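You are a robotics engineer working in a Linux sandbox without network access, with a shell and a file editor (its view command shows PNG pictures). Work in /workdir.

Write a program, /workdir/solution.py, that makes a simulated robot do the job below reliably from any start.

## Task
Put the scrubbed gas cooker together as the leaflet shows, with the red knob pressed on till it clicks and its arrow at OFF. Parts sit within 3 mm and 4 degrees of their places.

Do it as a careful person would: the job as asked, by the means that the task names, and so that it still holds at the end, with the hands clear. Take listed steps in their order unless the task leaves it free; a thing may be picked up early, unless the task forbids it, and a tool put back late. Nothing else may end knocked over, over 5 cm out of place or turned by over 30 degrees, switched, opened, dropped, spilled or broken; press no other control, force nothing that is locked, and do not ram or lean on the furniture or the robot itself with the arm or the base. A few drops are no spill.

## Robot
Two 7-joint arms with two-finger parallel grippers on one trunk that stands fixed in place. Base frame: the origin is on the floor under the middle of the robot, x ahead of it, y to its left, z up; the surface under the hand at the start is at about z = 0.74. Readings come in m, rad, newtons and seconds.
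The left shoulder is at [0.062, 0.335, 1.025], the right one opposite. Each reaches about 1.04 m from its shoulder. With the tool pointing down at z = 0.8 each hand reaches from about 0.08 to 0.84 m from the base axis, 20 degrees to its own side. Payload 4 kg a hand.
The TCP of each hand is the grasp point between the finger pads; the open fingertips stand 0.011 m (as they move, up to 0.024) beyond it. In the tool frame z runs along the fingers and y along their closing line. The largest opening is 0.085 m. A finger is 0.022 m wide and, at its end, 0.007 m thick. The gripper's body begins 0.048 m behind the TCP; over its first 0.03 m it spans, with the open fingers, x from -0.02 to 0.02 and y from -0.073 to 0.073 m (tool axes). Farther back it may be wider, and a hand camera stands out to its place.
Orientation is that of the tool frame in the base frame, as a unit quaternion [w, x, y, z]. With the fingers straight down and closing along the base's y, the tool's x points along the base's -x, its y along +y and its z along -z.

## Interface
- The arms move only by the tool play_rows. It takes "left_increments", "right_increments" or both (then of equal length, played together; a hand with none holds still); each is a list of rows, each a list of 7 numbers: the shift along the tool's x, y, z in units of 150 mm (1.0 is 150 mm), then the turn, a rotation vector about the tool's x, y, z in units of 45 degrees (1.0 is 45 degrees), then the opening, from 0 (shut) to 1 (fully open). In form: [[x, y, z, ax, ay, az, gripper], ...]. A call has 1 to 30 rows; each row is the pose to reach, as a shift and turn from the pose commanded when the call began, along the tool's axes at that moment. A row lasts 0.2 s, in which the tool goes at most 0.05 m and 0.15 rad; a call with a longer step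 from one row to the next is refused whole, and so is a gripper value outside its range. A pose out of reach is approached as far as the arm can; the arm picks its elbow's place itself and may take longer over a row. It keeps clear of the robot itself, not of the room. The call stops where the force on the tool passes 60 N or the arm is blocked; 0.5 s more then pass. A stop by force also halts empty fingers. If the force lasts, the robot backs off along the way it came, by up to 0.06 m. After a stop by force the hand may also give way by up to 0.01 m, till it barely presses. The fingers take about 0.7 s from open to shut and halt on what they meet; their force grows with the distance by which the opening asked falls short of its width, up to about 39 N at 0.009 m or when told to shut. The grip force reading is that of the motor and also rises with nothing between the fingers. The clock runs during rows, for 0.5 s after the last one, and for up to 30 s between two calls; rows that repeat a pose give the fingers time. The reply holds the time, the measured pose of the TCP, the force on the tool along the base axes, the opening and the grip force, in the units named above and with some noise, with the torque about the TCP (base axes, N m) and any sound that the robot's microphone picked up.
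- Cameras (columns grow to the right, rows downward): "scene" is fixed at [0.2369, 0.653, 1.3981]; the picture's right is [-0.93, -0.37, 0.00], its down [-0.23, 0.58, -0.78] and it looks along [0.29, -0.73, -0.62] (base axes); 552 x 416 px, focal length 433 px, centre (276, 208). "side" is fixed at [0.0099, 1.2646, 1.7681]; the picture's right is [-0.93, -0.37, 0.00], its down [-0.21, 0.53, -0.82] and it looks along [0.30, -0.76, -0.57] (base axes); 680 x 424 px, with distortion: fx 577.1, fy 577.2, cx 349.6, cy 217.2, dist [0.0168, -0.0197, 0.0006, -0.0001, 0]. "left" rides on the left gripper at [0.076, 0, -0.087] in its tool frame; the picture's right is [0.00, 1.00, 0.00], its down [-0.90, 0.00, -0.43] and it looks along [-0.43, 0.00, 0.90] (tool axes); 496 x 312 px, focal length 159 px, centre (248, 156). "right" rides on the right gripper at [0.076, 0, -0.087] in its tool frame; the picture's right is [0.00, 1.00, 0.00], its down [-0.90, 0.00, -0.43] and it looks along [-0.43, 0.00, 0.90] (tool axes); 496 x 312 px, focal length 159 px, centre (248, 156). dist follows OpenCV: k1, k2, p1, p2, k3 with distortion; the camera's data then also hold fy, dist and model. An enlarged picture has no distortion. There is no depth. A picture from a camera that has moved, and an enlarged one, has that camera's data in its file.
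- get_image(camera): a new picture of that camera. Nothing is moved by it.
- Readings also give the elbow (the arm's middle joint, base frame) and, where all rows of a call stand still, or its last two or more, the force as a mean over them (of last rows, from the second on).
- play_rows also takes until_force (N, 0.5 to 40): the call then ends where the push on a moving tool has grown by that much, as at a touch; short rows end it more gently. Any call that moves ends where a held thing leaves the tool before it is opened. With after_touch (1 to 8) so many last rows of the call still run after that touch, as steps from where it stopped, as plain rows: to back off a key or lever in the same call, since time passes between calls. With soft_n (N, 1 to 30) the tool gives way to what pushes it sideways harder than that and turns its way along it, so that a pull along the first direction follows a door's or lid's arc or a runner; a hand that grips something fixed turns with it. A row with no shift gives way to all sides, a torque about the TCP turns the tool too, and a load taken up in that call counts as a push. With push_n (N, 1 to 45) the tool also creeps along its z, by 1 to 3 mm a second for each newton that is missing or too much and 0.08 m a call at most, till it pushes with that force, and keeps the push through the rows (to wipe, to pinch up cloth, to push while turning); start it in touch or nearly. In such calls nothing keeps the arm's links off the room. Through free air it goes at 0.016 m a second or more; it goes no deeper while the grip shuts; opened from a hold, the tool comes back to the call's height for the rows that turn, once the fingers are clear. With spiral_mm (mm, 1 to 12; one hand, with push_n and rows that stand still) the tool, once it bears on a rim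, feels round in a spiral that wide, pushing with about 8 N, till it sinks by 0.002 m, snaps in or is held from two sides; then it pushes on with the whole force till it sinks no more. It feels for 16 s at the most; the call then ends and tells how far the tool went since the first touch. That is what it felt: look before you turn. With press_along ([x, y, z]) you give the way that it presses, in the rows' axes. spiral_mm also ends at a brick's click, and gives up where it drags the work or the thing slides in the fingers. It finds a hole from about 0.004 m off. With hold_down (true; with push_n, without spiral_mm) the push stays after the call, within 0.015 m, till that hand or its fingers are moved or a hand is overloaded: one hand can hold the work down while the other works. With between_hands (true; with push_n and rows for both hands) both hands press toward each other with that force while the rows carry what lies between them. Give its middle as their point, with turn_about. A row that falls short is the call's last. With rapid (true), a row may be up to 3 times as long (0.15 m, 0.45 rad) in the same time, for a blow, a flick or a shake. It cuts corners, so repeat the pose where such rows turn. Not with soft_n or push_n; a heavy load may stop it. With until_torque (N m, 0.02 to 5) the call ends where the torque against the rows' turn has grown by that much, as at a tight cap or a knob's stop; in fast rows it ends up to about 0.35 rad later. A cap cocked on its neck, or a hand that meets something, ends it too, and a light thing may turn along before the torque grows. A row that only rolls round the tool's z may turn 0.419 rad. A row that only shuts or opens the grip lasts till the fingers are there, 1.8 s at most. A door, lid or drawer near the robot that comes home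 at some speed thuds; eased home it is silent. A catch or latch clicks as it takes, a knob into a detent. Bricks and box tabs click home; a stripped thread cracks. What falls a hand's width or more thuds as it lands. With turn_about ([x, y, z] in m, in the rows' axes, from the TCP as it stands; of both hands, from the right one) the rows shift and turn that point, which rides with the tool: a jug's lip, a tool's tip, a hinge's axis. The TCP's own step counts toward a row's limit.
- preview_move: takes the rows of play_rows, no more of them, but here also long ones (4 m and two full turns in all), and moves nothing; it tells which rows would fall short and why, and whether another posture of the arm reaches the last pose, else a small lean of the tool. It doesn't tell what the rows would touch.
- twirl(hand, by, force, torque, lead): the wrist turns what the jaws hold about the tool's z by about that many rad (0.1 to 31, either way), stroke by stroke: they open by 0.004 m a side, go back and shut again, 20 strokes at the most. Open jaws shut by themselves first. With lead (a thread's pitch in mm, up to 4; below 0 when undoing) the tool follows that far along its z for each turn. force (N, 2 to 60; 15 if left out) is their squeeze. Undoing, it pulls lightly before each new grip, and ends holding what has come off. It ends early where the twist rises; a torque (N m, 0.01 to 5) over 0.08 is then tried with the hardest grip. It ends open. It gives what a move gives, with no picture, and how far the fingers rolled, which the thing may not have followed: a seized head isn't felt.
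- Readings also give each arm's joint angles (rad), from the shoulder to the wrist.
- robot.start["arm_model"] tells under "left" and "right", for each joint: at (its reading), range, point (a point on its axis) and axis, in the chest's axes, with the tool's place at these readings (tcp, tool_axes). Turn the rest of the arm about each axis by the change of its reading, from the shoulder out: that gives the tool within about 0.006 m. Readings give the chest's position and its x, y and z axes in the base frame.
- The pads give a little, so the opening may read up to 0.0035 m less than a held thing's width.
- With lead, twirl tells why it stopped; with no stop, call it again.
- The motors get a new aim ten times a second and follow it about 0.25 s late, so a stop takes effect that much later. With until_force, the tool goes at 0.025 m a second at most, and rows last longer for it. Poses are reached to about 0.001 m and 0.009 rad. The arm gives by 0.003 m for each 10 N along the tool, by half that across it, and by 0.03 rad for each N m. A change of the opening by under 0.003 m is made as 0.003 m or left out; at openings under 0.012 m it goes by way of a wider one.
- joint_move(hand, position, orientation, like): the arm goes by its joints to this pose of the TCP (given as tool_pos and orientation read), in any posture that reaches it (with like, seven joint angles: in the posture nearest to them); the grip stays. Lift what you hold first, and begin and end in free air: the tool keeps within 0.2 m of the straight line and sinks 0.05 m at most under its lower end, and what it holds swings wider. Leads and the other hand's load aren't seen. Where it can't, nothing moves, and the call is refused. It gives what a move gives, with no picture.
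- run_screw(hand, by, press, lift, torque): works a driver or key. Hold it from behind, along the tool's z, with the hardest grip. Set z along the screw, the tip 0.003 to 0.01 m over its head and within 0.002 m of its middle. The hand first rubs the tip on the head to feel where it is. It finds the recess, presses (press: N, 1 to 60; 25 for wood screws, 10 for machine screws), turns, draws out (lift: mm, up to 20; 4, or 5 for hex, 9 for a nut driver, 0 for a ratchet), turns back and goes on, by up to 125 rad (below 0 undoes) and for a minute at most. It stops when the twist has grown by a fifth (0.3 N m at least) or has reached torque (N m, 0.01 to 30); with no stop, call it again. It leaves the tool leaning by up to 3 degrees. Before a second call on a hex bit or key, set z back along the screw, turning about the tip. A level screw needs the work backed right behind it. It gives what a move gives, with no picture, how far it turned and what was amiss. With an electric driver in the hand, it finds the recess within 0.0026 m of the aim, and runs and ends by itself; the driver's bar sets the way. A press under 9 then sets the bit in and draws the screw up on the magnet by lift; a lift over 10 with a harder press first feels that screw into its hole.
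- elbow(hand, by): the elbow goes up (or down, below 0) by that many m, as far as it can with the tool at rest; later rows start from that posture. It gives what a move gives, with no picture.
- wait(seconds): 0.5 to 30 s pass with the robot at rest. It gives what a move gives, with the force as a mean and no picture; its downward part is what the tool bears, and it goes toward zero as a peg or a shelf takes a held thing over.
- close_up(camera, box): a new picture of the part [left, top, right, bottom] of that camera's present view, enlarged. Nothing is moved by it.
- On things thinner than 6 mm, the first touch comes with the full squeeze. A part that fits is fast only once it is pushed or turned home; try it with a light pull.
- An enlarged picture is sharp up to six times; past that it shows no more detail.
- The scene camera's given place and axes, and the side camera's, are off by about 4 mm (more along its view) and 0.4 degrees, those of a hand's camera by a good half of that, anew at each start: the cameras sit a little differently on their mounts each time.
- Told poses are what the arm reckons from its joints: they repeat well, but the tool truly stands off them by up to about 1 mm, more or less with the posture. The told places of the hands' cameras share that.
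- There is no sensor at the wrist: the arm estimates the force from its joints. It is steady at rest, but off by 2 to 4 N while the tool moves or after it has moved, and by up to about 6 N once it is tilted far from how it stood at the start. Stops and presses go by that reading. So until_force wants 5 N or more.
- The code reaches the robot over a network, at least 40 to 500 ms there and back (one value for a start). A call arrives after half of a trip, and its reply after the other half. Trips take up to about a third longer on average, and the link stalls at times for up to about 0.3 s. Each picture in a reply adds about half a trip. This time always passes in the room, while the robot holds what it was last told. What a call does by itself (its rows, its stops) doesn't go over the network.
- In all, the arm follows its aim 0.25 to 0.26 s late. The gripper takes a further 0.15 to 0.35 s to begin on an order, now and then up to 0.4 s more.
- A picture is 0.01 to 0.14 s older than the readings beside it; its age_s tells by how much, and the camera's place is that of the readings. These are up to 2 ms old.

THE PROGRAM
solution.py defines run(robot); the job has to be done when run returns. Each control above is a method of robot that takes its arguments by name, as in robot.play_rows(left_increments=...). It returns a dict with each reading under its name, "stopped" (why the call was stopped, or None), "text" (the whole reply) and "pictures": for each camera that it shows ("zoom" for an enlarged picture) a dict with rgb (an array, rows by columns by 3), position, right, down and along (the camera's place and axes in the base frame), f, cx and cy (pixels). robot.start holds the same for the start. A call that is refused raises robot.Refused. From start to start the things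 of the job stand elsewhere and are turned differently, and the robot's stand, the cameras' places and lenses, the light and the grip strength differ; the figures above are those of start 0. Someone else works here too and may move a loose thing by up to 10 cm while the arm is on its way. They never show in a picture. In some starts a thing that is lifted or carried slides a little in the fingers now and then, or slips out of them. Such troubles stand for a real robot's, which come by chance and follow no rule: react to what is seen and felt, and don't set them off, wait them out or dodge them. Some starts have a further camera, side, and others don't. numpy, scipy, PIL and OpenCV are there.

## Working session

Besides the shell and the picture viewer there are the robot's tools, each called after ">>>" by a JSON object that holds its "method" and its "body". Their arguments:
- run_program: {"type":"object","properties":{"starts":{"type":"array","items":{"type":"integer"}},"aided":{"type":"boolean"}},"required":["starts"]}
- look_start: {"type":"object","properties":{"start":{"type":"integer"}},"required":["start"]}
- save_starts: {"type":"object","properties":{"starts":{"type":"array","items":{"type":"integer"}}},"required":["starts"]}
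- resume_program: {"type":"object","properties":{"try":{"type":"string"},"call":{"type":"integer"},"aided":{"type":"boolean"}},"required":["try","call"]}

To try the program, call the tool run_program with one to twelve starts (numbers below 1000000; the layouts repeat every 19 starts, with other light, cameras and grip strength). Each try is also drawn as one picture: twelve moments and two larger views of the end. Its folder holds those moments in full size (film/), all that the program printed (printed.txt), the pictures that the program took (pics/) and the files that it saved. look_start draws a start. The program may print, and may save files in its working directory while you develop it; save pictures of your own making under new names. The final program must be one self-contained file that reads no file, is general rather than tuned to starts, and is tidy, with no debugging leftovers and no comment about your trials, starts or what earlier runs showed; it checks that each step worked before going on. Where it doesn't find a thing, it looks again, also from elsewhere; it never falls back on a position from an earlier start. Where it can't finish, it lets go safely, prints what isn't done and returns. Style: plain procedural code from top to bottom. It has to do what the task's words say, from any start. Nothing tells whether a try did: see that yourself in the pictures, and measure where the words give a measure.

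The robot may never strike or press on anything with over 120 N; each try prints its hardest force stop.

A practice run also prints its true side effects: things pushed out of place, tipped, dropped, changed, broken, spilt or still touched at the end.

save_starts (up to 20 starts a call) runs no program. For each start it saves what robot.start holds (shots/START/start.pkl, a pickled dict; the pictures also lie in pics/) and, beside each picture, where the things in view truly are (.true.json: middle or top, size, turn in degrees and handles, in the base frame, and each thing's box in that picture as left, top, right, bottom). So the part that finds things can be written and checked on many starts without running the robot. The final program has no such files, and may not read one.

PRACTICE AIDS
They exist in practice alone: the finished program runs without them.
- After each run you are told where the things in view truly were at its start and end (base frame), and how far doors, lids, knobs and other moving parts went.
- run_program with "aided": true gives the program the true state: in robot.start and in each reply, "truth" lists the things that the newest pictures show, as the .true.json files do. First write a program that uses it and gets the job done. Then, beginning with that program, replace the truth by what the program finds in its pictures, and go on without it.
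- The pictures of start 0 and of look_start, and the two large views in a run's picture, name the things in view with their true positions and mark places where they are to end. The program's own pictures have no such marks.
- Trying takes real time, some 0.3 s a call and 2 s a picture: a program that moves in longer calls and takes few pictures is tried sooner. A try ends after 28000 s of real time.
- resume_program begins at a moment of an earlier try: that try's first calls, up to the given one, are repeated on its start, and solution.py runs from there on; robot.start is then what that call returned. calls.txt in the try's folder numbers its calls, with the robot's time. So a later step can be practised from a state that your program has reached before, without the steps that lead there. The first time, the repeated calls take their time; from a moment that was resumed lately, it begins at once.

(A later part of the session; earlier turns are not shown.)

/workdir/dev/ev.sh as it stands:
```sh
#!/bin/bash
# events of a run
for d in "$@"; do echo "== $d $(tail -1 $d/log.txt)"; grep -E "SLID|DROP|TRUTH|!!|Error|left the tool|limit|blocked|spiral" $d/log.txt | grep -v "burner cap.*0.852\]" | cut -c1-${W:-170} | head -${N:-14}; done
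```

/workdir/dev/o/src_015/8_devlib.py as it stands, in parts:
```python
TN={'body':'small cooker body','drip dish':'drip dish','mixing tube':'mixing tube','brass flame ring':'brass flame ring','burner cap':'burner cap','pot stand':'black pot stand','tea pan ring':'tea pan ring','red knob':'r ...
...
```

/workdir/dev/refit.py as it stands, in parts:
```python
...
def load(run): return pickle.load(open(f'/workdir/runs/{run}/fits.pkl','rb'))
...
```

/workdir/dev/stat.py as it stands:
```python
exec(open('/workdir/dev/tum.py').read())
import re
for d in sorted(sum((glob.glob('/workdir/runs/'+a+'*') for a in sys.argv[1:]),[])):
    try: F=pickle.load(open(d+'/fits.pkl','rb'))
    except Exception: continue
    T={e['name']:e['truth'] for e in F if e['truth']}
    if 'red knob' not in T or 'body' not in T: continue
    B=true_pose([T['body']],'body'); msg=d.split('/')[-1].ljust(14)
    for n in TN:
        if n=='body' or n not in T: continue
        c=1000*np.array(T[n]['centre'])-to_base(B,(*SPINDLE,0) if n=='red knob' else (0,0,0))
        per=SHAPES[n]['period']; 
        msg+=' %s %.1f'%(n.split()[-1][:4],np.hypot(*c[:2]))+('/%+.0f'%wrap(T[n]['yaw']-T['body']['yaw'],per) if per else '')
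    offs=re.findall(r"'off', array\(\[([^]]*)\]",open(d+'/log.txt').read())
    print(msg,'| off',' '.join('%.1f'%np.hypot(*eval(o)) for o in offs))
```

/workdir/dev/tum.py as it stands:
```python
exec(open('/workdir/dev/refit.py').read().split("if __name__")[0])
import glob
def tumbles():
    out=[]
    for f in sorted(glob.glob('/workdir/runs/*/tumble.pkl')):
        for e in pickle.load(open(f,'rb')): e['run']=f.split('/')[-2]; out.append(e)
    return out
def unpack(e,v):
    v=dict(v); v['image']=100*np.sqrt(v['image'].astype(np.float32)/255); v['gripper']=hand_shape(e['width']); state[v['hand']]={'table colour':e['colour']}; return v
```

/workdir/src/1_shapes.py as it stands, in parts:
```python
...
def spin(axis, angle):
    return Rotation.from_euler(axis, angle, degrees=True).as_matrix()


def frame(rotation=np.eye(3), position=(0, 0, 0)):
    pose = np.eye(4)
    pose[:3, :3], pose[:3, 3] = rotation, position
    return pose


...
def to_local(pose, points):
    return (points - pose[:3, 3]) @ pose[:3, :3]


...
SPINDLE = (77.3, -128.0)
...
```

>>> {"method": "run_program", "body": {"starts": [10,19,20,21,22,23,24,25,26,27,28,29], "aided": true}}

```text
start 10: the program ran to its end; ended at 431 s after 259 calls; force stops 0; side effects: none; picture: runs/021_start10/film.png
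truly, at the start (base frame, m): small cooker body middle [0.607, -0.034, 0.782], turned -87.0 degrees; drip dish middle [0.662, -0.287, 0.751], turned -91.0 degrees; mixing tube middle [0.606, -0.422, 0.772], turned -91.0 degrees; brass flame ring middle [0.44, -0.289, 0.749], turned -4.0 degrees; burner cap middle [0.533, -0.266, 0.752], turned -91.0 degrees; black pot stand middle [0.636, 0.222, 0.778], turned -88.0 degrees; tea pan ring middle [0.534, 0.355, 0.749], turned -88.0 degrees; red flame knob middle [0.506, 0.226, 0.757], turned -18.0 degrees; right cooker tray middle [0.626, -0.337, 0.745], turned -91.0 degrees; left cooker tray middle [0.607, 0.269, 0.745], turned -88.0 degrees
truly, at the end (base frame, m): small cooker body middle [0.607, -0.034, 0.782], turned -87.0 degrees; drip dish middle [0.625, -0.033, 0.819], turned -14.0 degrees; mixing tube middle [0.624, -0.032, 0.81], turned -44.0 degrees; brass flame ring middle [0.624, -0.033, 0.842], turned 14.0 degrees; burner cap middle [0.624, -0.033, 0.852], turned -45.0 degrees; black pot stand middle [0.624, -0.033, 0.846], turned -87.0 degrees; tea pan ring middle [0.624, -0.034, 0.875], turned -87.0 degrees; red flame knob middle [0.5, -0.117, 0.825], turned -87.0 degrees; right cooker tray middle [0.626, -0.337, 0.745], turned -91.0 degrees; left cooker tray middle [0.607, 0.269, 0.745], turned -88.0 degrees
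The cooker is assembled.

start 19: the program ran to its end; ended at 548 s after 293 calls; force stops 0; side effects: none; picture: runs/021_start19/film.png
truly, at the start (base frame, m): small cooker body middle [0.58, -0.112, 0.782], turned -86.0 degrees; drip dish middle [0.67, -0.375, 0.751], turned -90.0 degrees; mixing tube middle [0.615, -0.51, 0.772], turned -90.0 degrees; brass flame ring middle [0.354, -0.47, 0.749], turned -149.0 degrees; burner cap middle [0.541, -0.355, 0.752], turned -90.0 degrees; black pot stand middle [0.629, 0.165, 0.778], turned -78.0 degrees; tea pan ring middle [0.505, 0.279, 0.749], turned -78.0 degrees; red flame knob middle [0.5, 0.147, 0.757], turned -8.0 degrees; left cooker tray middle [0.592, 0.207, 0.745], turned -78.0 degrees; right cooker tray middle [0.635, -0.425, 0.745], turned -90.0 degrees
truly, at the end (base frame, m): small cooker body middle [0.503, -0.115, 0.782], turned -78.0 degrees; drip dish middle [0.52, -0.112, 0.819], turned -44.0 degrees; mixing tube middle [0.52, -0.111, 0.81], turned -50.0 degrees; brass flame ring middle [0.521, -0.111, 0.842], turned -63.0 degrees; burner cap middle [0.521, -0.111, 0.852], turned -50.0 degrees; black pot stand middle [0.52, -0.111, 0.846], turned -78.0 degrees; tea pan ring middle [0.52, -0.11, 0.875], turned -78.0 degrees; red flame knob middle [0.41, -0.213, 0.825], turned -78.0 degrees; right cooker tray middle [0.635, -0.425, 0.745], turned -90.0 degrees; left cooker tray middle [0.592, 0.207, 0.745], turned -78.0 degrees
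The cooker is assembled.

start 20: the program ran to its end; ended at 475 s after 252 calls; force stops 0; side effects: none; picture: runs/021_start20/film.png
truly, at the start (base frame, m): small cooker body middle [0.65, -0.026, 0.782], turned -86.0 degrees; drip dish middle [0.72, -0.275, 0.751], turned -90.0 degrees; mixing tube middle [0.665, -0.41, 0.772], turned -90.0 degrees; brass flame ring middle [0.416, -0.296, 0.749], turned -34.0 degrees; burner cap middle [0.591, -0.255, 0.752], turned -90.0 degrees; black pot stand middle [0.673, 0.246, 0.778], turned -96.0 degrees; tea pan ring middle [0.59, 0.391, 0.749], turned -96.0 degrees; red flame knob middle [0.544, 0.268, 0.757], turned -26.0 degrees
truly, at the end (base frame, m): small cooker body middle [0.65, -0.026, 0.782], turned -86.0 degrees; drip dish middle [0.666, -0.025, 0.819], turned -119.0 degrees; mixing tube middle [0.666, -0.025, 0.81], turned -57.0 degrees; brass flame ring middle [0.666, -0.026, 0.842], turned -77.0 degrees; burner cap middle [0.666, -0.026, 0.852], turned -44.0 degrees; black pot stand middle [0.666, -0.026, 0.846], turned -86.0 degrees; tea pan ring middle [0.666, -0.026, 0.875], turned -86.0 degrees; red flame knob middle [0.544, -0.111, 0.825], turned -86.0 degrees; left cooker tray middle [0.65, 0.296, 0.745], turned -96.0 degrees; right cooker tray middle [0.685, -0.325, 0.745], turned -90.0 degrees
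The cooker is assembled.

start 21: the program ran to its end; ended at 488 s after 262 calls; force stops 0; side effects: none; picture: runs/021_start21/film.png
truly, at the start (base frame, m): small cooker body middle [0.648, 0.094, 0.782], turned -87.0 degrees; drip dish middle [0.713, -0.187, 0.751], turned -91.0 degrees; mixing tube middle [0.656, -0.321, 0.772], turned -91.0 degrees; brass flame ring middle [0.392, -0.216, 0.749], turned 103.0 degrees; burner cap middle [0.585, -0.165, 0.752], turned -91.0 degrees; black pot stand middle [0.693, 0.375, 0.778], turned -89.0 degrees; tea pan ring middle [0.593, 0.509, 0.749], turned -89.0 degrees; red flame knob middle [0.563, 0.381, 0.757], turned -19.0 degrees; right cooker tray middle [0.677, -0.236, 0.745], turned -91.0 degrees; left cooker tray middle [0.664, 0.422, 0.745], turned -89.0 degrees
truly, at the end (base frame, m): small cooker body middle [0.648, 0.094, 0.782], turned -87.0 degrees; drip dish middle [0.664, 0.096, 0.819], turned -72.0 degrees; mixing tube middle [0.665, 0.095, 0.81], turned -58.0 degrees; brass flame ring middle [0.664, 0.095, 0.842], turned -149.0 degrees; burner cap middle [0.664, 0.095, 0.852], turned -84.0 degrees; black pot stand middle [0.664, 0.095, 0.846], turned -87.0 degrees; tea pan ring middle [0.665, 0.095, 0.875], turned -87.0 degrees; red flame knob middle [0.54, 0.011, 0.825], turned -87.0 degrees; left cooker tray middle [0.664, 0.422, 0.745], turned -89.0 degrees; right cooker tray middle [0.677, -0.236, 0.745], turned -91.0 degrees
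The cooker is assembled.

start 22: the program ran to its end; ended at 639 s after 296 calls; force stops 0; side effects: none; picture: runs/021_start22/film.png
truly, at the start (base frame, m): small cooker body middle [0.694, 0.035, 0.782], turned -94.0 degrees; drip dish middle [0.77, -0.225, 0.751], turned -90.0 degrees; mixing tube middle [0.715, -0.36, 0.772], turned -90.0 degrees; brass flame ring middle [0.536, -0.224, 0.749], turned -85.0 degrees; burner cap middle [0.641, -0.205, 0.752], turned -90.0 degrees; black pot stand middle [0.743, 0.321, 0.778], turned -80.0 degrees; tea pan ring middle [0.623, 0.439, 0.749], turned -80.0 degrees; red flame knob middle [0.613, 0.307, 0.757], turned -10.0 degrees; right cooker tray middle [0.735, -0.275, 0.745], turned -90.0 degrees; left cooker tray middle [0.707, 0.364, 0.745], turned -80.0 degrees
truly, at the end (base frame, m): small cooker body middle [0.694, 0.035, 0.782], turned -94.0 degrees; drip dish middle [0.712, 0.034, 0.819], turned -54.0 degrees; mixing tube middle [0.711, 0.034, 0.81], turned -65.0 degrees; brass flame ring middle [0.712, 0.035, 0.842], turned -75.0 degrees; burner cap middle [0.712, 0.034, 0.852], turned -31.0 degrees; black pot stand middle [0.713, 0.034, 0.846], turned -95.0 degrees; tea pan ring middle [0.712, 0.034, 0.875], turned -94.0 degrees; red flame knob middle [0.577, -0.034, 0.825], turned -94.0 degrees; left cooker tray middle [0.707, 0.364, 0.745], turned -80.0 degrees
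pot stand: the pot stand slipped in the fingers
The cooker is assembled.

start 23: the program ran to its end; ended at 509 s after 280 calls; force stops 0; side effects: none; picture: runs/021_start23/film.png
truly, at the start (base frame, m): small cooker body middle [0.694, 0.081, 0.782], turned -88.0 degrees; drip dish middle [0.758, -0.17, 0.751], turned -89.0 degrees; mixing tube middle [0.705, -0.306, 0.772], turned -89.0 degrees; brass flame ring middle [0.479, -0.231, 0.749], turned -36.0 degrees; burner cap middle [0.629, -0.152, 0.752], turned -89.0 degrees; black pot stand middle [0.722, 0.353, 0.778], turned -97.0 degrees; tea pan ring middle [0.641, 0.5, 0.749], turned -97.0 degrees; red flame knob middle [0.594, 0.377, 0.757], turned -27.0 degrees; right cooker tray middle [0.724, -0.221, 0.745], turned -89.0 degrees; left cooker tray middle [0.7, 0.404, 0.745], turned -97.0 degrees
truly, at the end (base frame, m): small cooker body middle [0.626, 0.095, 0.782], turned -88.0 degrees; drip dish middle [0.642, 0.095, 0.819], turned -68.0 degrees; mixing tube middle [0.643, 0.096, 0.81], turned -50.0 degrees; brass flame ring middle [0.643, 0.096, 0.842], turned -27.0 degrees; burner cap middle [0.643, 0.096, 0.852], turned -86.0 degrees; black pot stand middle [0.644, 0.097, 0.846], turned -88.0 degrees; tea pan ring middle [0.644, 0.097, 0.875], turned -86.0 degrees; red flame knob middle [0.518, 0.014, 0.825], turned -87.0 degrees; left cooker tray middle [0.7, 0.404, 0.745], turned -97.0 degrees
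The cooker is assembled.

start 24: the program ran to its end; ended at 490 s after 256 calls; force stops 0; side effects: none; picture: runs/021_start24/film.png
truly, at the start (base frame, m): small cooker body middle [0.634, -0.072, 0.782], turned -91.0 degrees; drip dish middle [0.72, -0.325, 0.751], turned -90.0 degrees; mixing tube middle [0.665, -0.46, 0.772], turned -90.0 degrees; brass flame ring middle [0.489, -0.355, 0.749], turned 144.0 degrees; burner cap middle [0.591, -0.305, 0.752], turned -90.0 degrees; black pot stand middle [0.676, 0.203, 0.778], turned -75.0 degrees; tea pan ring middle [0.546, 0.309, 0.749], turned -75.0 degrees; red flame knob middle [0.548, 0.177, 0.757], turned -5.0 degrees
truly, at the end (base frame, m): small cooker body middle [0.634, -0.072, 0.782], turned -91.0 degrees; drip dish middle [0.65, -0.073, 0.819], turned -42.0 degrees; mixing tube middle [0.65, -0.072, 0.81], turned -46.0 degrees; brass flame ring middle [0.65, -0.072, 0.842], turned 94.0 degrees; burner cap middle [0.649, -0.071, 0.852], turned -48.0 degrees; black pot stand middle [0.65, -0.071, 0.846], turned -91.0 degrees; tea pan ring middle [0.65, -0.07, 0.875], turned -91.0 degrees; red flame knob middle [0.521, -0.147, 0.825], turned -91.0 degrees; right cooker tray middle [0.685, -0.375, 0.745], turned -90.0 degrees; left cooker tray middle [0.636, 0.242, 0.745], turned -75.0 degrees
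The cooker is assembled.

start 25: the program ran to its end; ended at 1073 s after 426 calls; force stops 0; side effects: none; picture: runs/021_start25/film.png
truly, at the start (base frame, m): small cooker body middle [0.645, -0.057, 0.782], turned -95.0 degrees; drip dish middle [0.72, -0.325, 0.751], turned -90.0 degrees; mixing tube middle [0.665, -0.46, 0.772], turned -90.0 degrees; brass flame ring middle [0.384, -0.382, 0.749], turned 124.0 degrees; burner cap middle [0.591, -0.305, 0.752], turned -90.0 degrees; black pot stand middle [0.673, 0.207, 0.778], turned -101.0 degrees; tea pan ring middle [0.603, 0.359, 0.749], turned -101.0 degrees; red flame knob middle [0.547, 0.24, 0.757], turned -31.0 degrees; left cooker tray middle [0.654, 0.259, 0.745], turned -101.0 degrees; right cooker tray middle [0.685, -0.375, 0.745], turned -90.0 degrees
truly, at the end (base frame, m): small cooker body middle [0.645, -0.057, 0.782], turned -95.0 degrees; drip dish middle [0.663, -0.058, 0.819], turned -93.0 degrees; mixing tube middle [0.662, -0.058, 0.81], turned -52.0 degrees; brass flame ring middle [0.663, -0.058, 0.842], turned 137.0 degrees; burner cap middle [0.663, -0.058, 0.852], turned -53.0 degrees; black pot stand middle [0.663, -0.058, 0.846], turned -95.0 degrees; tea pan ring middle [0.661, -0.057, 0.875], turned -95.0 degrees; red flame knob middle [0.528, -0.125, 0.825], turned -95.0 degrees; right cooker tray middle [0.685, -0.375, 0.745], turned -90.0 degrees; left cooker tray middle [0.655, 0.259, 0.745], turned -101.0 degrees
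drip dish: the drip dish is no longer where it was
brass flame ring: the brass flame ring slipped in the fingers
pot stand: the pot stand slipped in the fingers
pot stand: the pot stand slipped in the fingers
pot stand: the pot stand slipped in the fingers
The cooker is assembled.

start 26: the program ran to its end; ended at 687 s after 354 calls; force stops 0; side effects: none; picture: runs/021_start26/film.png
truly, at the start (base frame, m): small cooker body middle [0.707, -0.036, 0.782], turned -93.0 degrees; drip dish middle [0.77, -0.275, 0.751], turned -90.0 degrees; mixing tube middle [0.715, -0.41, 0.772], turned -90.0 degrees; brass flame ring middle [0.532, -0.338, 0.749], turned 136.0 degrees; burner cap middle [0.641, -0.255, 0.752], turned -90.0 degrees; black pot stand middle [0.721, 0.296, 0.778], turned -81.0 degrees; tea pan ring middle [0.602, 0.414, 0.749], turned -81.0 degrees; red flame knob middle [0.592, 0.282, 0.757], turned -11.0 degrees; left cooker tray middle [0.686, 0.338, 0.745], turned -81.0 degrees
truly, at the end (base frame, m): small cooker body middle [0.707, -0.037, 0.782], turned -93.0 degrees; drip dish middle [0.723, -0.037, 0.819], turned -58.0 degrees; mixing tube middle [0.724, -0.037, 0.81], turned -64.0 degrees; brass flame ring middle [0.723, -0.036, 0.842], turned -166.0 degrees; burner cap middle [0.723, -0.036, 0.852], turned -60.0 degrees; black pot stand middle [0.723, -0.036, 0.846], turned -93.0 degrees; tea pan ring middle [0.724, -0.036, 0.875], turned -93.0 degrees; red flame knob middle [0.592, -0.108, 0.825], turned -93.0 degrees; left cooker tray middle [0.686, 0.339, 0.745], turned -81.0 degrees; right cooker tray middle [0.735, -0.325, 0.745], turned -90.0 degrees
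burner cap: the burner cap slipped in the fingers
pot stand: the pot stand slipped in the fingers
tea pan ring: the tea pan ring slipped in the fingers
The cooker is assembled.

start 27: the program ran to its end; ended at 419 s after 252 calls; force stops 0; side effects: none; picture: runs/021_start27/film.png
truly, at the start (base frame, m): small cooker body middle [0.687, -0.018, 0.782], turned -92.0 degrees; drip dish middle [0.77, -0.275, 0.751], turned -90.0 degrees; mixing tube middle [0.715, -0.41, 0.772], turned -90.0 degrees; brass flame ring middle [0.527, -0.346, 0.749], turned 43.0 degrees; burner cap middle [0.641, -0.255, 0.752], turned -90.0 degrees; black pot stand middle [0.735, 0.258, 0.778], turned -75.0 degrees; tea pan ring middle [0.606, 0.365, 0.749], turned -75.0 degrees; red flame knob middle [0.607, 0.233, 0.757], turned -5.0 degrees; left cooker tray middle [0.696, 0.298, 0.745], turned -75.0 degrees
truly, at the end (base frame, m): small cooker body middle [0.687, -0.018, 0.782], turned -92.0 degrees; drip dish middle [0.703, -0.018, 0.819], turned -88.0 degrees; mixing tube middle [0.703, -0.018, 0.81], turned -48.0 degrees; brass flame ring middle [0.704, -0.018, 0.842], turned 86.0 degrees; burner cap middle [0.704, -0.018, 0.852], turned -50.0 degrees; black pot stand middle [0.704, -0.018, 0.846], turned -92.0 degrees; tea pan ring middle [0.704, -0.017, 0.875], turned -92.0 degrees; red flame knob middle [0.573, -0.092, 0.825], turned -92.0 degrees; left cooker tray middle [0.696, 0.298, 0.745], turned -75.0 degrees; right cooker tray middle [0.735, -0.325, 0.745], turned -90.0 degrees
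The cooker is assembled.

start 28: the program ran to its end; ended at 541 s after 256 calls; force stops 0; side effects: none; picture: runs/021_start28/film.png
truly, at the start (base frame, m): small cooker body middle [0.654, -0.036, 0.782], turned -89.0 degrees; drip dish middle [0.702, -0.27, 0.751], turned -90.0 degrees; mixing tube middle [0.647, -0.405, 0.772], turned -90.0 degrees; brass flame ring middle [0.575, -0.348, 0.753], turned -90.0 degrees; burner cap middle [0.573, -0.25, 0.752], turned -90.0 degrees; black pot stand middle [0.687, 0.274, 0.778], turned -88.0 degrees; tea pan ring middle [0.583, 0.406, 0.749], turned -88.0 degrees; red flame knob middle [0.557, 0.277, 0.757], turned -18.0 degrees; right cooker tray middle [0.667, -0.32, 0.745], turned -90.0 degrees; left cooker tray middle [0.657, 0.321, 0.745], turned -88.0 degrees
truly, at the end (base frame, m): small cooker body middle [0.654, -0.036, 0.782], turned -89.0 degrees; drip dish middle [0.671, -0.036, 0.819], turned -27.0 degrees; mixing tube middle [0.672, -0.036, 0.81], turned -45.0 degrees; brass flame ring middle [0.671, -0.036, 0.842], turned -44.0 degrees; burner cap middle [0.671, -0.036, 0.852], turned -47.0 degrees; black pot stand middle [0.671, -0.035, 0.846], turned -89.0 degrees; tea pan ring middle [0.671, -0.035, 0.875], turned -89.0 degrees; red flame knob middle [0.544, -0.115, 0.825], turned -90.0 degrees; left cooker tray middle [0.657, 0.321, 0.745], turned -88.0 degrees; right cooker tray middle [0.667, -0.32, 0.745], turned -90.0 degrees
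The cooker is assembled.

start 29: the program ran to its end; ended at 417 s after 253 calls; force stops 0; side effects: none; picture: runs/021_start29/film.png
truly, at the start (base frame, m): small cooker body middle [0.607, -0.034, 0.782], turned -87.0 degrees; drip dish middle [0.662, -0.287, 0.751], turned -91.0 degrees; mixing tube middle [0.606, -0.422, 0.772], turned -91.0 degrees; brass flame ring middle [0.44, -0.289, 0.749], turned -4.0 degrees; burner cap middle [0.533, -0.266, 0.752], turned -91.0 degrees; black pot stand middle [0.636, 0.222, 0.778], turned -88.0 degrees; tea pan ring middle [0.534, 0.355, 0.749], turned -88.0 degrees; red flame knob middle [0.506, 0.226, 0.757], turned -18.0 degrees; right cooker tray middle [0.626, -0.337, 0.745], turned -91.0 degrees; left cooker tray middle [0.607, 0.269, 0.745], turned -88.0 degrees
truly, at the end (base frame, m): small cooker body middle [0.607, -0.034, 0.782], turned -87.0 degrees; drip dish middle [0.624, -0.032, 0.819], turned -104.0 degrees; mixing tube middle [0.624, -0.033, 0.81], turned -47.0 degrees; brass flame ring middle [0.625, -0.032, 0.842], turned -46.0 degrees; burner cap middle [0.626, -0.032, 0.852], turned -44.0 degrees; black pot stand middle [0.625, -0.032, 0.846], turned -87.0 degrees; tea pan ring middle [0.626, -0.032, 0.875], turned -87.0 degrees; red flame knob middle [0.5, -0.117, 0.825], turned -87.0 degrees; right cooker tray middle [0.626, -0.337, 0.745], turned -91.0 degrees; left cooker tray middle [0.607, 0.269, 0.745], turned -88.0 degrees
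The cooker is assembled.
```

```bash
cd /workdir && python3 dev/stat.py 021; N=16 dev/ev.sh runs/021_start{19,23,22,25,26}
```

```text
021_start10    dish 1.1 tube 1.2 ring 0.5 cap 0.5 stan 0.5/+0 ring 1.0/+0 knob 0.7/+0 | off 0.1 0.2 0.2 0.1 1.4 1.4 0.1
021_start19    dish 0.6 tube 0.4 ring 1.0 cap 1.0 stan 0.4/+0 ring 1.4/+0 knob 1.1/+0 | off 0.2 0.5 0.6 0.4 0.1 0.4 0.4
021_start20    dish 1.5 tube 1.5 ring 1.9 cap 1.9 stan 1.9/+0 ring 1.9/+0 knob 1.2/+0 | off 0.4 0.4 0.7 0.7 0.2 0.4 0.3
021_start21    dish 1.8 tube 0.5 ring 1.5 cap 1.5 stan 1.5/+0 ring 0.5/+0 knob 1.7/+0 | off 0.5 0.5 0.4 0.4 0.3 0.7 0.4
021_start22    dish 0.6 tube 0.5 ring 1.3 cap 0.6 stan 1.6/-1 ring 0.6/+0 knob 1.4/+0 | off 0.6 0.1 1.1 0.4 1.0 1.0 0.7
021_start23    dish 1.6 tube 1.6 ring 0.6 cap 0.6 stan 1.5/+0 ring 1.5/+1 knob 0.3/+1 | off 0.8 0.3 0.8 2.9 0.7 1.1 0.4 0.4
021_start24    dish 1.7 tube 1.5 ring 1.5 cap 2.8 stan 2.0/+0 ring 2.7/+0 knob 1.2/+0 | off 0.2 0.6 0.6 0.4 0.1 0.8 0.5
021_start25    dish 0.8 tube 0.7 ring 0.8 cap 0.8 stan 0.8/+0 ring 2.1/+0 knob 0.7/+0 | off 0.4 0.5 0.5 0.6 0.7 0.2 0.9
021_start26    dish 1.5 tube 0.5 ring 1.7 cap 1.7 stan 1.7/+0 ring 1.0/+0 knob 0.8/+0 | off 0.4 0.7 0.7 0.8 0.1 0.8 0.5
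021_start27    dish 1.6 tube 1.6 ring 0.8 cap 0.8 stan 0.8/+0 ring 1.7/+0 knob 1.1/+0 | off 0.5 0.6 0.4 0.3 0.3 0.4 0.3
021_start28    dish 0.6 tube 0.6 ring 0.6 cap 0.6 stan 0.9/+0 ring 0.9/+0 knob 0.9/-1 | off 0.4 1.0 0.7 0.4 0.3 0.4 0.4
021_start29    dish 1.2 tube 0.5 ring 1.2 cap 1.2 stan 1.2/+0 ring 1.9/+0 knob 0.7/+0 | off 0.4 0.9 1.2 0.1 0.7 0.5 0.9
== runs/021_start19  548.3 real 1089 s cpu 157
  21.3    #10 TRUTH MOVED small cooker body [0.58, -0.112, 0.782] -> [0.54, -0.114, 0.782] yaw -86.0 -83.0 tilt 0
  52.3    #11 TRUTH MOVED small cooker body [0.54, -0.114, 0.782] -> [0.511, -0.115, 0.782] yaw -83.0 -78.0 tilt 0
  52.3    #12 TRUTH MOVED small cooker body [0.511, -0.115, 0.782] -> [0.503, -0.115, 0.782] yaw -78.0 -78.0 tilt 0
== runs/021_start23  509.3 real 1072 s cpu 145
  59.0    #12 TRUTH MOVED small cooker body [0.694, 0.081, 0.782] -> [0.625, 0.095, 0.782] yaw -88.0 -88.0 tilt 0
== runs/021_start22  638.8 real 1239 s cpu 202
  84.0    #25 TRUTH MOVED drip dish [0.77, -0.225, 0.751] -> [0.769, -0.228, 0.751] yaw -90.0 -91.0 tilt 0
 367.6    DROP [('pot stand', [0.7073, 0.273, 0.8259], {'name': 'black pot stand', 'centre': [0.747, 0.327, 0.778], 'size': [0.162, 0.162, 0.068], 'yaw': -80.0, 'tilt': 0
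 367.6    #163 play_rows {} STOP: stopped in row 4 (left hand): the held thing left the tool; the commanded pose is now the measured o [] [[0.5, -1.8, -0.7]]
 369.3 !! #163 pick_up the pot stand slipped in the fingers
== runs/021_start25 1072.9 real 1929 s cpu 507
 137.4 !! #54 pick_up the drip dish is no longer where it was
 270.6    #115 SLID brass flame ring [-56.5 -19.8 110.3] tilt 0 z [0.74, 0.759] 0.014
 270.6    DROP [('brass flame ring', [0.4403, -0.3102, 0.8802], {'name': 'brass flame ring', 'centre': [0.44, -0.268, 0.749], 'size': [0.058, 0.058, 0.019], 'yaw': 144.0,
 270.6    #115 play_rows {} STOP: stopped in row 5 (right hand): the held thing left the tool; the commanded pose is now the measured  ['heard: thud'] [[-1.1, -0.6, -0.2]
 272.3 !! #115 put_in_place the brass flame ring slipped in the fingers
 438.0    DROP [('pot stand', [0.62, 0.1742, 0.8246], {'name': 'black pot stand', 'centre': [0.677, 0.209, 0.778], 'size': [0.162, 0.162, 0.068], 'yaw': -101.0, 'tilt': 0
 438.0    #208 play_rows {} STOP: stopped in row 4 (left hand): the held thing left the tool; the commanded pose is now the measured o [] [[-0.7, 1.1, -1.0]]
 439.8 !! #208 pick_up the pot stand slipped in the fingers
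 505.5    #240 SLID pot stand [-29.4  37.9 131. ] tilt 3 z [0.744, 0.819] 0.0
 505.5    DROP [('pot stand', [0.6248, 0.1763, 0.9435], {'name': 'black pot stand', 'centre': [0.64, 0.193, 0.782], 'size': [0.162, 0.162, 0.068], 'yaw': -99.0, 'tilt': 3
 505.5    #240 play_rows {} STOP: stopped in row 9 (left hand): the held thing left the tool; the commanded pose is now the measured o [] [[-1.3, 3.3, -1.9]]
 511.9 !! #240 put_in_place the pot stand slipped in the fingers
 577.1    #267 SLID pot stand [-26.6  27.5 100.3] tilt 7 z [0.742, 0.834] 0.018
 577.1    #267 TRUTH MOVED red flame knob [0.547, 0.239, 0.757] -> [0.542, 0.24, 0.757] yaw -31.0 -29.0 tilt 0
 577.1    DROP [('pot stand', [0.5903, 0.1584, 0.9217], {'name': 'black pot stand', 'centre': [0.611, 0.177, 0.788], 'size': [0.162, 0.162, 0.068], 'yaw': -93.0, 'tilt': 
 577.1    #267 play_rows {} STOP: stopped in row 7 (left hand): the held thing left the tool; the commanded pose is now the measured o [] [[-0.7, 1.4, -1.0]]
== runs/021_start26  687.1 real 1189 s cpu 156
 245.0    #108 TRUTH MOVED brass flame ring [0.724, -0.036, 0.844] -> [0.724, -0.036, 0.842] yaw -167.0 -166.0 tilt 0
 261.9    #116 TRUTH MOVED burner cap [0.641, -0.255, 0.752] -> [0.642, -0.278, 0.752] yaw -90.0 -91.0 tilt 0
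 263.2    #117 TRUTH MOVED burner cap [0.642, -0.278, 0.752] -> [0.644, -0.337, 0.752] yaw -91.0 -94.0 tilt 0
 263.2    #118 TRUTH MOVED burner cap [0.644, -0.337, 0.752] -> [0.645, -0.343, 0.752] yaw -94.0 -94.0 tilt 0
 297.6    #136 SLID burner cap [-35.3  38.   52. ] tilt 0 z [0.812, 0.829] 0.0
 297.6    DROP [('burner cap', [0.6707, -0.0917, 0.9008], {'name': 'burner cap', 'centre': [0.672, -0.133, 0.82], 'size': [0.04, 0.04, 0.017], 'yaw': -73.0, 'tilt': 0, 'f
 297.6    #136 play_rows {} STOP: stopped in row 12 (right hand): the held thing left the tool; the commanded pose is now the measured [] [[0.2, -0.1, -0.6]]
 300.9 !! #136 put_in_place the burner cap slipped in the fingers
 407.2    DROP [('pot stand', [0.6848, 0.2485, 0.8286], {'name': 'black pot stand', 'centre': [0.725, 0.302, 0.778], 'size': [0.162, 0.162, 0.068], 'yaw': -81.0, 'tilt': 
 407.2    #200 play_rows {} STOP: stopped in row 4 (left hand): the held thing left the tool; the commanded pose is now the measured o [] [[-0.2, -0.6, 3.2]]
 409.4 !! #200 pick_up the pot stand slipped in the fingers
 477.5    #234 SLID pot stand [-1.   0.   2.9] tilt 1 z [0.877, 0.947] 0.054
 543.6    #276 SLID tea pan ring [-45.2   0.6 118.5] tilt 0 z [0.744, 0.754] 0.0
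 543.6    DROP [('tea pan ring', [0.5759, 0.4244, 0.8983], {'name': 'tea pan ring', 'centre': [0.6, 0.415, 0.749], 'size': [0.09, 0.09, 0.01], 'yaw': -82.0, 'tilt': 0, 'f
 543.6    #276 play_rows {} STOP: stopped in row 8 (left hand): the held thing left the tool; the commanded pose is now the measured o [] [[-0.5, 1.7, 0.9]]
 547.1 !! #276 put_in_place the tea pan ring slipped in the fingers
```

```bash
cd /workdir && sed -n "/plan_grip \['brass/,/plan_grip \['red knob/p" runs/021_start24/log.txt | grep -v "pick_up\|close:\|staging\|locate" | cut -c1-190
```

```text
 211.7 #86 plan_grip ['brass flame ring'] ('right', 'direct', 'twist 79 lean 0 pitch 0', 'clutter 0.02')
 218.5 #89 settle ['right'] [-0.  -0.2  0.1]
 224.9   fit#25 measure_load right brass flame ring q=0.94 [ 488.3 -354.5  767.3] moved [0.2 0.5 0.7] 0.3 tilt 0.1 err [ 0.3 -0.5  0.3] yaw 0.0 ttilt 0
 232.1   fit#26 measure_load right brass flame ring q=0.98 [605.2 -96.2 858. ] moved [-0.3 -1.  -0.4] 0.4 tilt 0.4 err [-0.8 -0.2  0. ] yaw -0.0 ttilt 0
 232.1   fit#27 measure_guide right mixing tube q=0.95 [649.4 -72.5 810.5] moved [ 0.2 -0.5  0.7] 0.0 tilt 0.0 err [-0.6 -0.5 -0. ] yaw -0.0 ttilt 0
 237.1   fit#28 measure_load right brass flame ring q=0.94 [649.7 -72.  858.3] moved [0.2 0.7 0.1] 0.2 tilt 0.1 err [-0.3 -0.   0.3] yaw 0.0 ttilt 0
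 240.2 #105 settle ['right'] [ 0.3 -0.2 -0.2]
 243.4 #107 lower_into_seat ['right'] (np.True_, 'height 1.1', 'off', array([-0.1,  0.6]))
 248.4 #109 put_in_place ['right'] 
 256.6   fit#29 inspect right brass flame ring q=0.89 [648.5 -71.7 842.1] moved [0. 0. 0.] 0.0 tilt 0.0 err [-1.5  0.3  0.1] yaw 0.0 ttilt 0
 256.6   fit#30 inspect right brass flame ring q=0.88 [648.5 -71.7 842.1] moved [0. 0. 0.] 0.0 tilt 0.0 err [-1.5  0.3  0.1] yaw 0.0 ttilt 0
 256.6 #114 is_seated ['brass flame ring'] (True, array([-0.8,  0.8,  0.6]), 'tilt 0.0')
 268.1   fit#31 inspect right burner cap q=1.00 [ 589.7 -305.3  750.8] moved [0. 0. 0.] 0.0 tilt 0.0 err [-1.3 -0.3 -1.2] yaw 0.0 ttilt 0
 268.1   fit#32 inspect right burner cap q=0.91 [ 589.7 -305.3  750.8] moved [0. 0. 0.] 0.0 tilt 0.0 err [-1.3 -0.3 -1.2] yaw 0.0 ttilt 0
 268.1 #119 is_seated ['burner cap'] (False, array([ -58.9, -233.5,  -98.1]), 'tilt 0.0')
 268.1 #119 plan_grip ['burner cap'] ('right', 'direct', 'twist -15 lean 5 pitch 5', 'clutter 0.00')
 273.6 #122 settle ['right'] [ 0.3 -0.1 -0.5]
 279.1   fit#34 measure_load right burner cap q=1.00 [ 590.2 -304.6  768.8] moved [ 0.4 -0.8 -0. ] 0.2 tilt 0.7 err [-0.8 -0.6 -1.2] yaw 0.0 ttilt 0
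 286.4   fit#35 measure_load right burner cap q=0.94 [625.1 -82.6 870. ] moved [-0.9 -0.1  0.3] 0.6 tilt 0.3 err [-0.9 -0.6 -2. ] yaw 0.0 ttilt 0
 286.4   fit#36 measure_guide right brass flame ring q=0.91 [648.4 -72.2 842. ] moved [-0.1 -0.5  0.5] 0.0 tilt 0.0 err [-1.6 -0.2 -0. ] yaw -0.0 ttilt 0
 288.4   fit#37 measure_load right burner cap q=0.92 [649.  -72.9 868.3] moved [ 0.4 -0.2  0.2] 0.2 tilt 0.6 err [-1.  -0.9 -1.7] yaw -0.0 ttilt 0
 292.4 #137 settle ['right'] [-0.6  0.1  0.2]
 294.4    #139 play_rows {'until_force': 8} STOP: stopped in row 5 (right hand): the force on the tool changed by as much as was asked; the commanded  [] [[2.5, -0.8, -1.1]]
 296.1 #139 lower_into_seat ['right'] (np.True_, 'height 5.3', 'off', array([0.2, 0.4]))
 296.1    #140 TRUTH MOVED burner cap [0.65, -0.071, 0.855] -> [0.649, -0.071, 0.852] yaw -46.0 -48.0 tilt 0
 299.7 #141 put_in_place ['right'] 
 305.0   fit#38 inspect right burner cap q=0.94 [648.2 -71.  851.2] moved [0. 0. 0.] 0.0 tilt 0.0 err [-0.8 -0.  -0.8] yaw 0.0 ttilt 0
 305.0   fit#39 inspect right burner cap q=1.00 [648.2 -71.  851.2] moved [0. 0. 0.] 0.0 tilt 0.0 err [-0.8 -0.  -0.8] yaw 0.0 ttilt 0
 305.0 #146 is_seated ['burner cap'] (True, array([-0.3,  1.2,  2.4]), 'tilt 0.0')
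 315.8   fit#40 inspect left pot stand q=0.88 [675.9 204.9 777.3] moved [0. 0. 0.] 0.0 tilt 0.0 err [-0.1  1.9 -0.7] yaw 0.1 ttilt 0
 315.8   fit#41 inspect left pot stand q=0.93 [675.9 204.9 777.3] moved [0. 0. 0.] 0.0 tilt 0.0 err [-0.1  1.9 -0.7] yaw 0.1 ttilt 0
 315.8 #151 is_seated ['pot stand'] (False, array([ 27.4, 277.1, -67.7]), 'tilt 0.0')
 315.8 #151 plan_grip ['pot stand'] ('left', 'direct', 'twist -30 lean 10 pitch 10', 'clutter 0.00')
 323.6 #155 settle ['left'] [-0.1 -0.  -0.5]
 329.3   fit#43 measure_load left pot stand q=0.90 [677.  206.1 795.8] moved [0.9 0.9 0.6] 0.5 tilt 0.6 err [ 0.   2.1 -0.2] yaw -0.0 ttilt 0
 339.0   fit#44 measure_load left pot stand q=0.84 [648.2 -71.9 869.8] moved [-0.7  0.1 -0.3] 0.3 tilt 0.4 err [ 0.2  1.1 -0.2] yaw -0.3 ttilt 0
 339.0   fit#45 measure_guide left brass flame ring q=0.92 [650.5 -69.8 841.7] moved [2.1 2.4 0.2] 0.0 tilt 0.0 err [ 0.5  2.2 -0.3] yaw 0.0 ttilt 0
 344.0   fit#46 measure_load left pot stand q=0.82 [650.5 -69.9 867.7] moved [ 0.2 -0.2 -0.2] 0.2 tilt 0.4 err [ 0.5  1.1 -0.3] yaw 0.2 ttilt 1
 349.4 #168 settle ['left'] [ 0.1 -0.2  0.6]
 353.3 #170 lower_into_seat ['left'] (np.True_, 'height 0.4', 'off', array([-0.1,  0. ]))
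 357.1 #172 put_in_place ['left'] 
 362.7   fit#47 inspect left pot stand q=0.95 [650.7 -69.4 845.3] moved [0. 0. 0.] 0.0 tilt 0.0 err [ 0.7  1.6 -0.7] yaw 0.2 ttilt 0
 362.7   fit#48 inspect left pot stand q=0.90 [650.7 -69.4 845.3] moved [0. 0. 0.] 0.0 tilt 0.0 err [ 0.7  1.6 -0.7] yaw 0.2 ttilt 0
 367.1   fit#49 inspect left brass flame ring q=0.95 [650.1 -70.  842.4] moved [0. 0. 0.] 0.0 tilt 0.0 err [0.1 2.  0.4] yaw -0.0 ttilt 0
 367.1   fit#50 inspect left brass flame ring q=0.94 [650.1 -70.  842.4] moved [0. 0. 0.] 0.0 tilt 0.0 err [0.1 2.  0.4] yaw -0.0 ttilt 0
 367.1 #181 is_seated ['pot stand'] (np.True_, array([0.6, 0.6, 0.4]), 'tilt 0.0')
 374.9   fit#51 inspect left tea pan ring q=0.94 [545.8 310.4 748.4] moved [0. 0. 0.] 0.0 tilt 0.0 err [-0.2  1.4 -0.6] yaw 0.0 ttilt 0
 374.9   fit#52 inspect left tea pan ring q=0.97 [545.8 310.4 748.4] moved [0. 0. 0.] 0.0 tilt 0.0 err [-0.2  1.4 -0.6] yaw 0.0 ttilt 0
 374.9 #186 is_seated ['tea pan ring'] (False, array([-104.9,  379.9, -125.5]), 'tilt 0.0')
 374.9 #186 plan_grip ['tea pan ring'] ('left', 'direct', 'twist -15 lean 15 pitch 15', 'clutter 0.00')
 378.5 #189 settle ['left'] [ 0.1 -0.5  0.4]
 383.7   fit#54 measure_load left tea pan ring q=1.00 [546.  311.8 767.2] moved [ 0.7  0.8 -0.3] 0.1 tilt 0.1 err [-0.   0.8 -0.8] yaw 0.2 ttilt 0
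 392.6   fit#55 measure_load left tea pan ring q=0.95 [651.  -68.8 895. ] moved [-0.5  0.2  0.3] 0.3 tilt 0.3 err [-0.   1.2  0.1] yaw -0.3 ttilt 0
 392.6   fit#56 measure_guide left pot stand q=0.94 [650.6 -69.5 845.3] moved [-0.1 -0.1  0.3] 0.0 tilt 0.0 err [ 0.6  1.5 -0.7] yaw 0.2 ttilt 0
 394.4   fit#57 measure_load left tea pan ring q=0.91 [650.6 -69.9 892.3] moved [ 0.3 -0.1  0. ] 0.0 tilt 0.1 err [ 0.6  1.1 -0.6] yaw -0.4 ttilt 0
 398.5 #204 settle ['left'] [-0.8  0.1 -1.1]
 401.8 #206 lower_into_seat ['left'] (np.True_, 'height 1.3', 'off', array([ 0.8, -0. ]))
 405.6 #208 put_in_place ['left'] 
 411.1   fit#58 inspect left tea pan ring q=0.94 [650.4 -68.9 874.6] moved [0. 0. 0.] 0.0 tilt 0.0 err [ 0.4  1.1 -0.4] yaw -0.2 ttilt 0
 411.1   fit#59 inspect left tea pan ring q=0.88 [650.4 -68.9 874.6] moved [0. 0. 0.] 0.0 tilt 0.0 err [ 0.4  1.1 -0.4] yaw -0.2 ttilt 0
 423.6   fit#60 inspect left pot stand q=0.92 [650.5 -69.4 845.2] moved [0. 0. 0.] 0.0 tilt 0.0 err [ 0.5  1.6 -0.8] yaw 0.2 ttilt 0
 423.6   fit#61 inspect left pot stand q=0.85 [650.5 -69.4 845.2] moved [0. 0. 0.] 0.0 tilt 0.0 err [ 0.5  1.6 -0.8] yaw 0.2 ttilt 0
 423.6 #217 is_seated ['tea pan ring'] (np.True_, array([-0.1,  0.5,  0.7]), 'tilt 0.0')
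 437.8   fit#62 inspect left red knob q=0.95 [548.2 178.5 756.5] moved [0. 0. 0.] 0.0 tilt 0.0 err [ 0.2  1.5 -0.5] yaw -0.3 ttilt 0
 437.8   fit#63 inspect left red knob q=0.91 [548.2 178.5 756.5] moved [0. 0. 0.] 0.0 tilt 0.0 err [ 0.2  1.5 -0.5] yaw -0.3 ttilt 0
 437.8 #222 is_seated ['red knob'] (False, array([ 27.1, 325.2, -67.4]), 'tilt 0.0')
 437.8 #222 plan_grip ['red knob'] ('right', 'direct', 'twist 85 lean 15 pitch 15', 'clutter 0.00')
```

```bash
cd /workdir && cat > dev/stat2.py <<'E'
exec(open('/workdir/dev/tum.py').read())
R={}
for d in sorted(sum((glob.glob('/workdir/runs/'+a+'*') for a in sys.argv[1:]),[])):
    try: F=pickle.load(open(d+'/fits.pkl','rb'))
    except Exception: continue
    T={e['name']:e['truth'] for e in F if e['truth']}
    if 'red knob' not in T or 'body' not in T: continue
    B=frame(spin('z',T['body']['yaw']),1000*np.array(T['body']['centre']))
    for n in list(TN)[1:]:
        c=to_local(B,1000*np.array(T[n]['centre']))[:2]-(SPINDLE if n=='red knob' else (0,0))
        if np.abs(c-(0,17)).max()<8: R.setdefault(n,[]).append(c)
for n,r in R.items():
    r=np.array(r); print(n,len(r),'mean',r.mean(0),'sd',r.std(0),'max r from (0,17)',np.sort(np.linalg.norm(r-(0,17),axis=1))[-4:])
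E
python3 dev/stat2.py 015 020; python3 dev/stat2.py 021; sed -n 1,200p runs/021_start25/log.txt | grep -v "fit#.*inspect\|settle\|close:\|staging" | sed -n 9,40p | cut -c1-210
```

```text
drip dish 18 mean [-0.1 16.6] sd [0.7 1. ] max r from (0,17) [1.6 2.1 2.2 2.4]
mixing tube 18 mean [-0.2 16.9] sd [0.6 0.6] max r from (0,17) [1.1 1.1 1.2 1.3]
brass flame ring 18 mean [-0.3 17.1] sd [0.9 0.8] max r from (0,17) [1.7 1.8 2.  2. ]
burner cap 18 mean [-0.1 17.3] sd [0.7 0.8] max r from (0,17) [1.3 1.4 1.6 1.8]
pot stand 18 mean [-0.1 17.5] sd [0.8 1.2] max r from (0,17) [2.  2.2 2.5 3. ]
tea pan ring 18 mean [-0.1 17.7] sd [1.1 1.2] max r from (0,17) [2.4 2.4 3.  3.2]
red knob 18 mean [-0.2 16.5] sd [0.6 0.5] max r from (0,17) [1.3 1.4 1.4 1.6]
drip dish 12 mean [-0.  16.8] sd [0.7 0.8] max r from (0,17) [1.2 1.2 1.4 1.5]
mixing tube 12 mean [-0.2 16.8] sd [0.4 0.6] max r from (0,17) [1.  1.1 1.2 1.2]
brass flame ring 12 mean [-0.3 17. ] sd [0.6 0.9] max r from (0,17) [1.4 1.5 1.5 1.6]
burner cap 12 mean [-0.3 17. ] sd [0.6 1. ] max r from (0,17) [1.4 1.5 1.5 2.4]
pot stand 12 mean [-0.5 17.1] sd [0.6 1. ] max r from (0,17) [1.5 1.6 1.7 2. ]
tea pan ring 12 mean [-0.7 17.1] sd [1.  0.9] max r from (0,17) [1.7 1.8 2.3 2.5]
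red knob 12 mean [ 0.  16.6] sd [0.4 0.4] max r from (0,17) [0.8 0.8 1.  1.2]
  20.5 #9 candidates ['burner cap'] [(array([ 594., -306.,  741.]), 0), (array([ 524., -118.,  812.]), 0)]
  20.5 #9 candidates ['pot stand'] [(array([672., 207., 742.]), 0)]
  20.5 #9 candidates ['tea pan ring'] [(array([602., 359., 742.]), 0)]
  20.5 #9 candidates ['red knob'] [(array([549., 241., 742.]), 0)]
  56.4 #15 locate ['body'] 
  72.1 #20 locate ['drip dish'] 
  72.1 #20 is_seated ['drip dish'] (False, array([  58.4, -265.7,  -67.6]), 'tilt 0.0')
  72.1 #20 plan_grip ['drip dish'] ('right', 'direct', 'twist 46 lean 27 pitch 27', 'clutter 0.03')
  83.6   fit#6 pick_up right drip dish q=0.78 [ 721.8 -324.9  750. ] moved [-0.1  0.7 -0.2] 0.0 tilt 0.0 err [ 1.8  0.1 -1.2] yaw -0.0 ttilt 0
  93.3   fit#7 measure_load right drip dish q=0.72 [ 722.7 -323.5  767.4] moved [ 0.9  0.5 -0.2] 0.7 tilt 0.6 err [ 2.7 -1.6 -1.8] yaw 0.0 ttilt 0
  93.3 #32 pick_up ['drip dish'] width 4.4 force 26.1
 101.3   fit#8 measure_load right drip dish q=0.84 [663.4 -58.6 836.2] moved [-0.4  1.1  0.8] 1.2 tilt 1.1 err [ 1.4 -0.6  0. ] yaw -0.0 ttilt 1
 101.3   fit#9 measure_guide right body q=0.80 [663.6 -59.4 779.9] moved [ 0.1  0.5 -0.6] 0.0 tilt 0.0 err [ 1.2 -0.9 -2. ] yaw -0.1 ttilt 0
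 104.8   fit#10 measure_load right drip dish q=0.84 [663.3 -59.3 833.1] moved [-0.4 -0.3 -0.2] 0.7 tilt 0.1 err [ 1.3 -0.3 -1.1] yaw -0.0 ttilt 0
 113.2 #45 lower_into_seat ['right'] (np.True_, 'height 1.8', 'off', array([0.1, 0.4]))
 117.0 #47 put_in_place ['right'] 
 125.7 #52 locate ['drip dish'] 
 125.7 #52 is_seated ['drip dish'] (np.False_, array([-0.2,  1.1, -0.8]), 'tilt 3.3')
 125.7 #52 plan_grip ['drip dish'] ('right', 'direct', 'twist -3 lean 25 pitch 27', 'clutter 0.00')
 137.4   fit#13 pick_up right drip dish q=0.38 [663.  -54.9 816.4] moved [-0.4  3.3  0. ] 1.3 tilt 3.3 err [ 0.   3.1 -2.8] yaw -0.0 ttilt 0
 137.4 !! #54 pick_up the drip dish is no longer where it was
 140.1 #55 clear_hands [] 
 147.2 #62 locate ['body'] 
 160.4 #66 locate ['drip dish'] 
 160.4 #66 is_seated ['drip dish'] (True, array([ 0.1,  0.7, -1. ]), 'tilt 2.8')
 176.8 #70 locate ['mixing tube'] 
 176.8 #70 is_seated ['mixing tube'] (False, array([   3.8, -400.7,  -36.9]), 'tilt 0.0')
 176.8 #70 plan_grip ['mixing tube'] ('right', 'direct', 'twist -15 lean 10 pitch 10', 'clutter 0.00')
 184.2   fit#20 pick_up right mixing tube q=0.89 [ 666.9 -460.6  772.2] moved [-0.3 -0.1 -0.1] 0.0 tilt 0.0 err [ 1.9 -0.6 -0.4] yaw 0.0 ttilt 0
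 192.8   fit#21 measure_load right mixing tube q=0.83 [ 666.7 -461.9  789.5] moved [-0.9 -0.6 -1.6] 0.7 tilt 0.4 err [ 0.7 -0.9 -2. ] yaw -0.0 ttilt 0
 192.8 #78 pick_up ['mixing tube'] width 55.6 force 28.5
 202.5   fit#22 measure_load right mixing tube q=0.88 [617.5 -81.9 857.5] moved [-0.3 -0.7  1.1] 1.1 tilt 0.9 err [ 0.5  0.1 -1.1] yaw 0.0 ttilt 0
```

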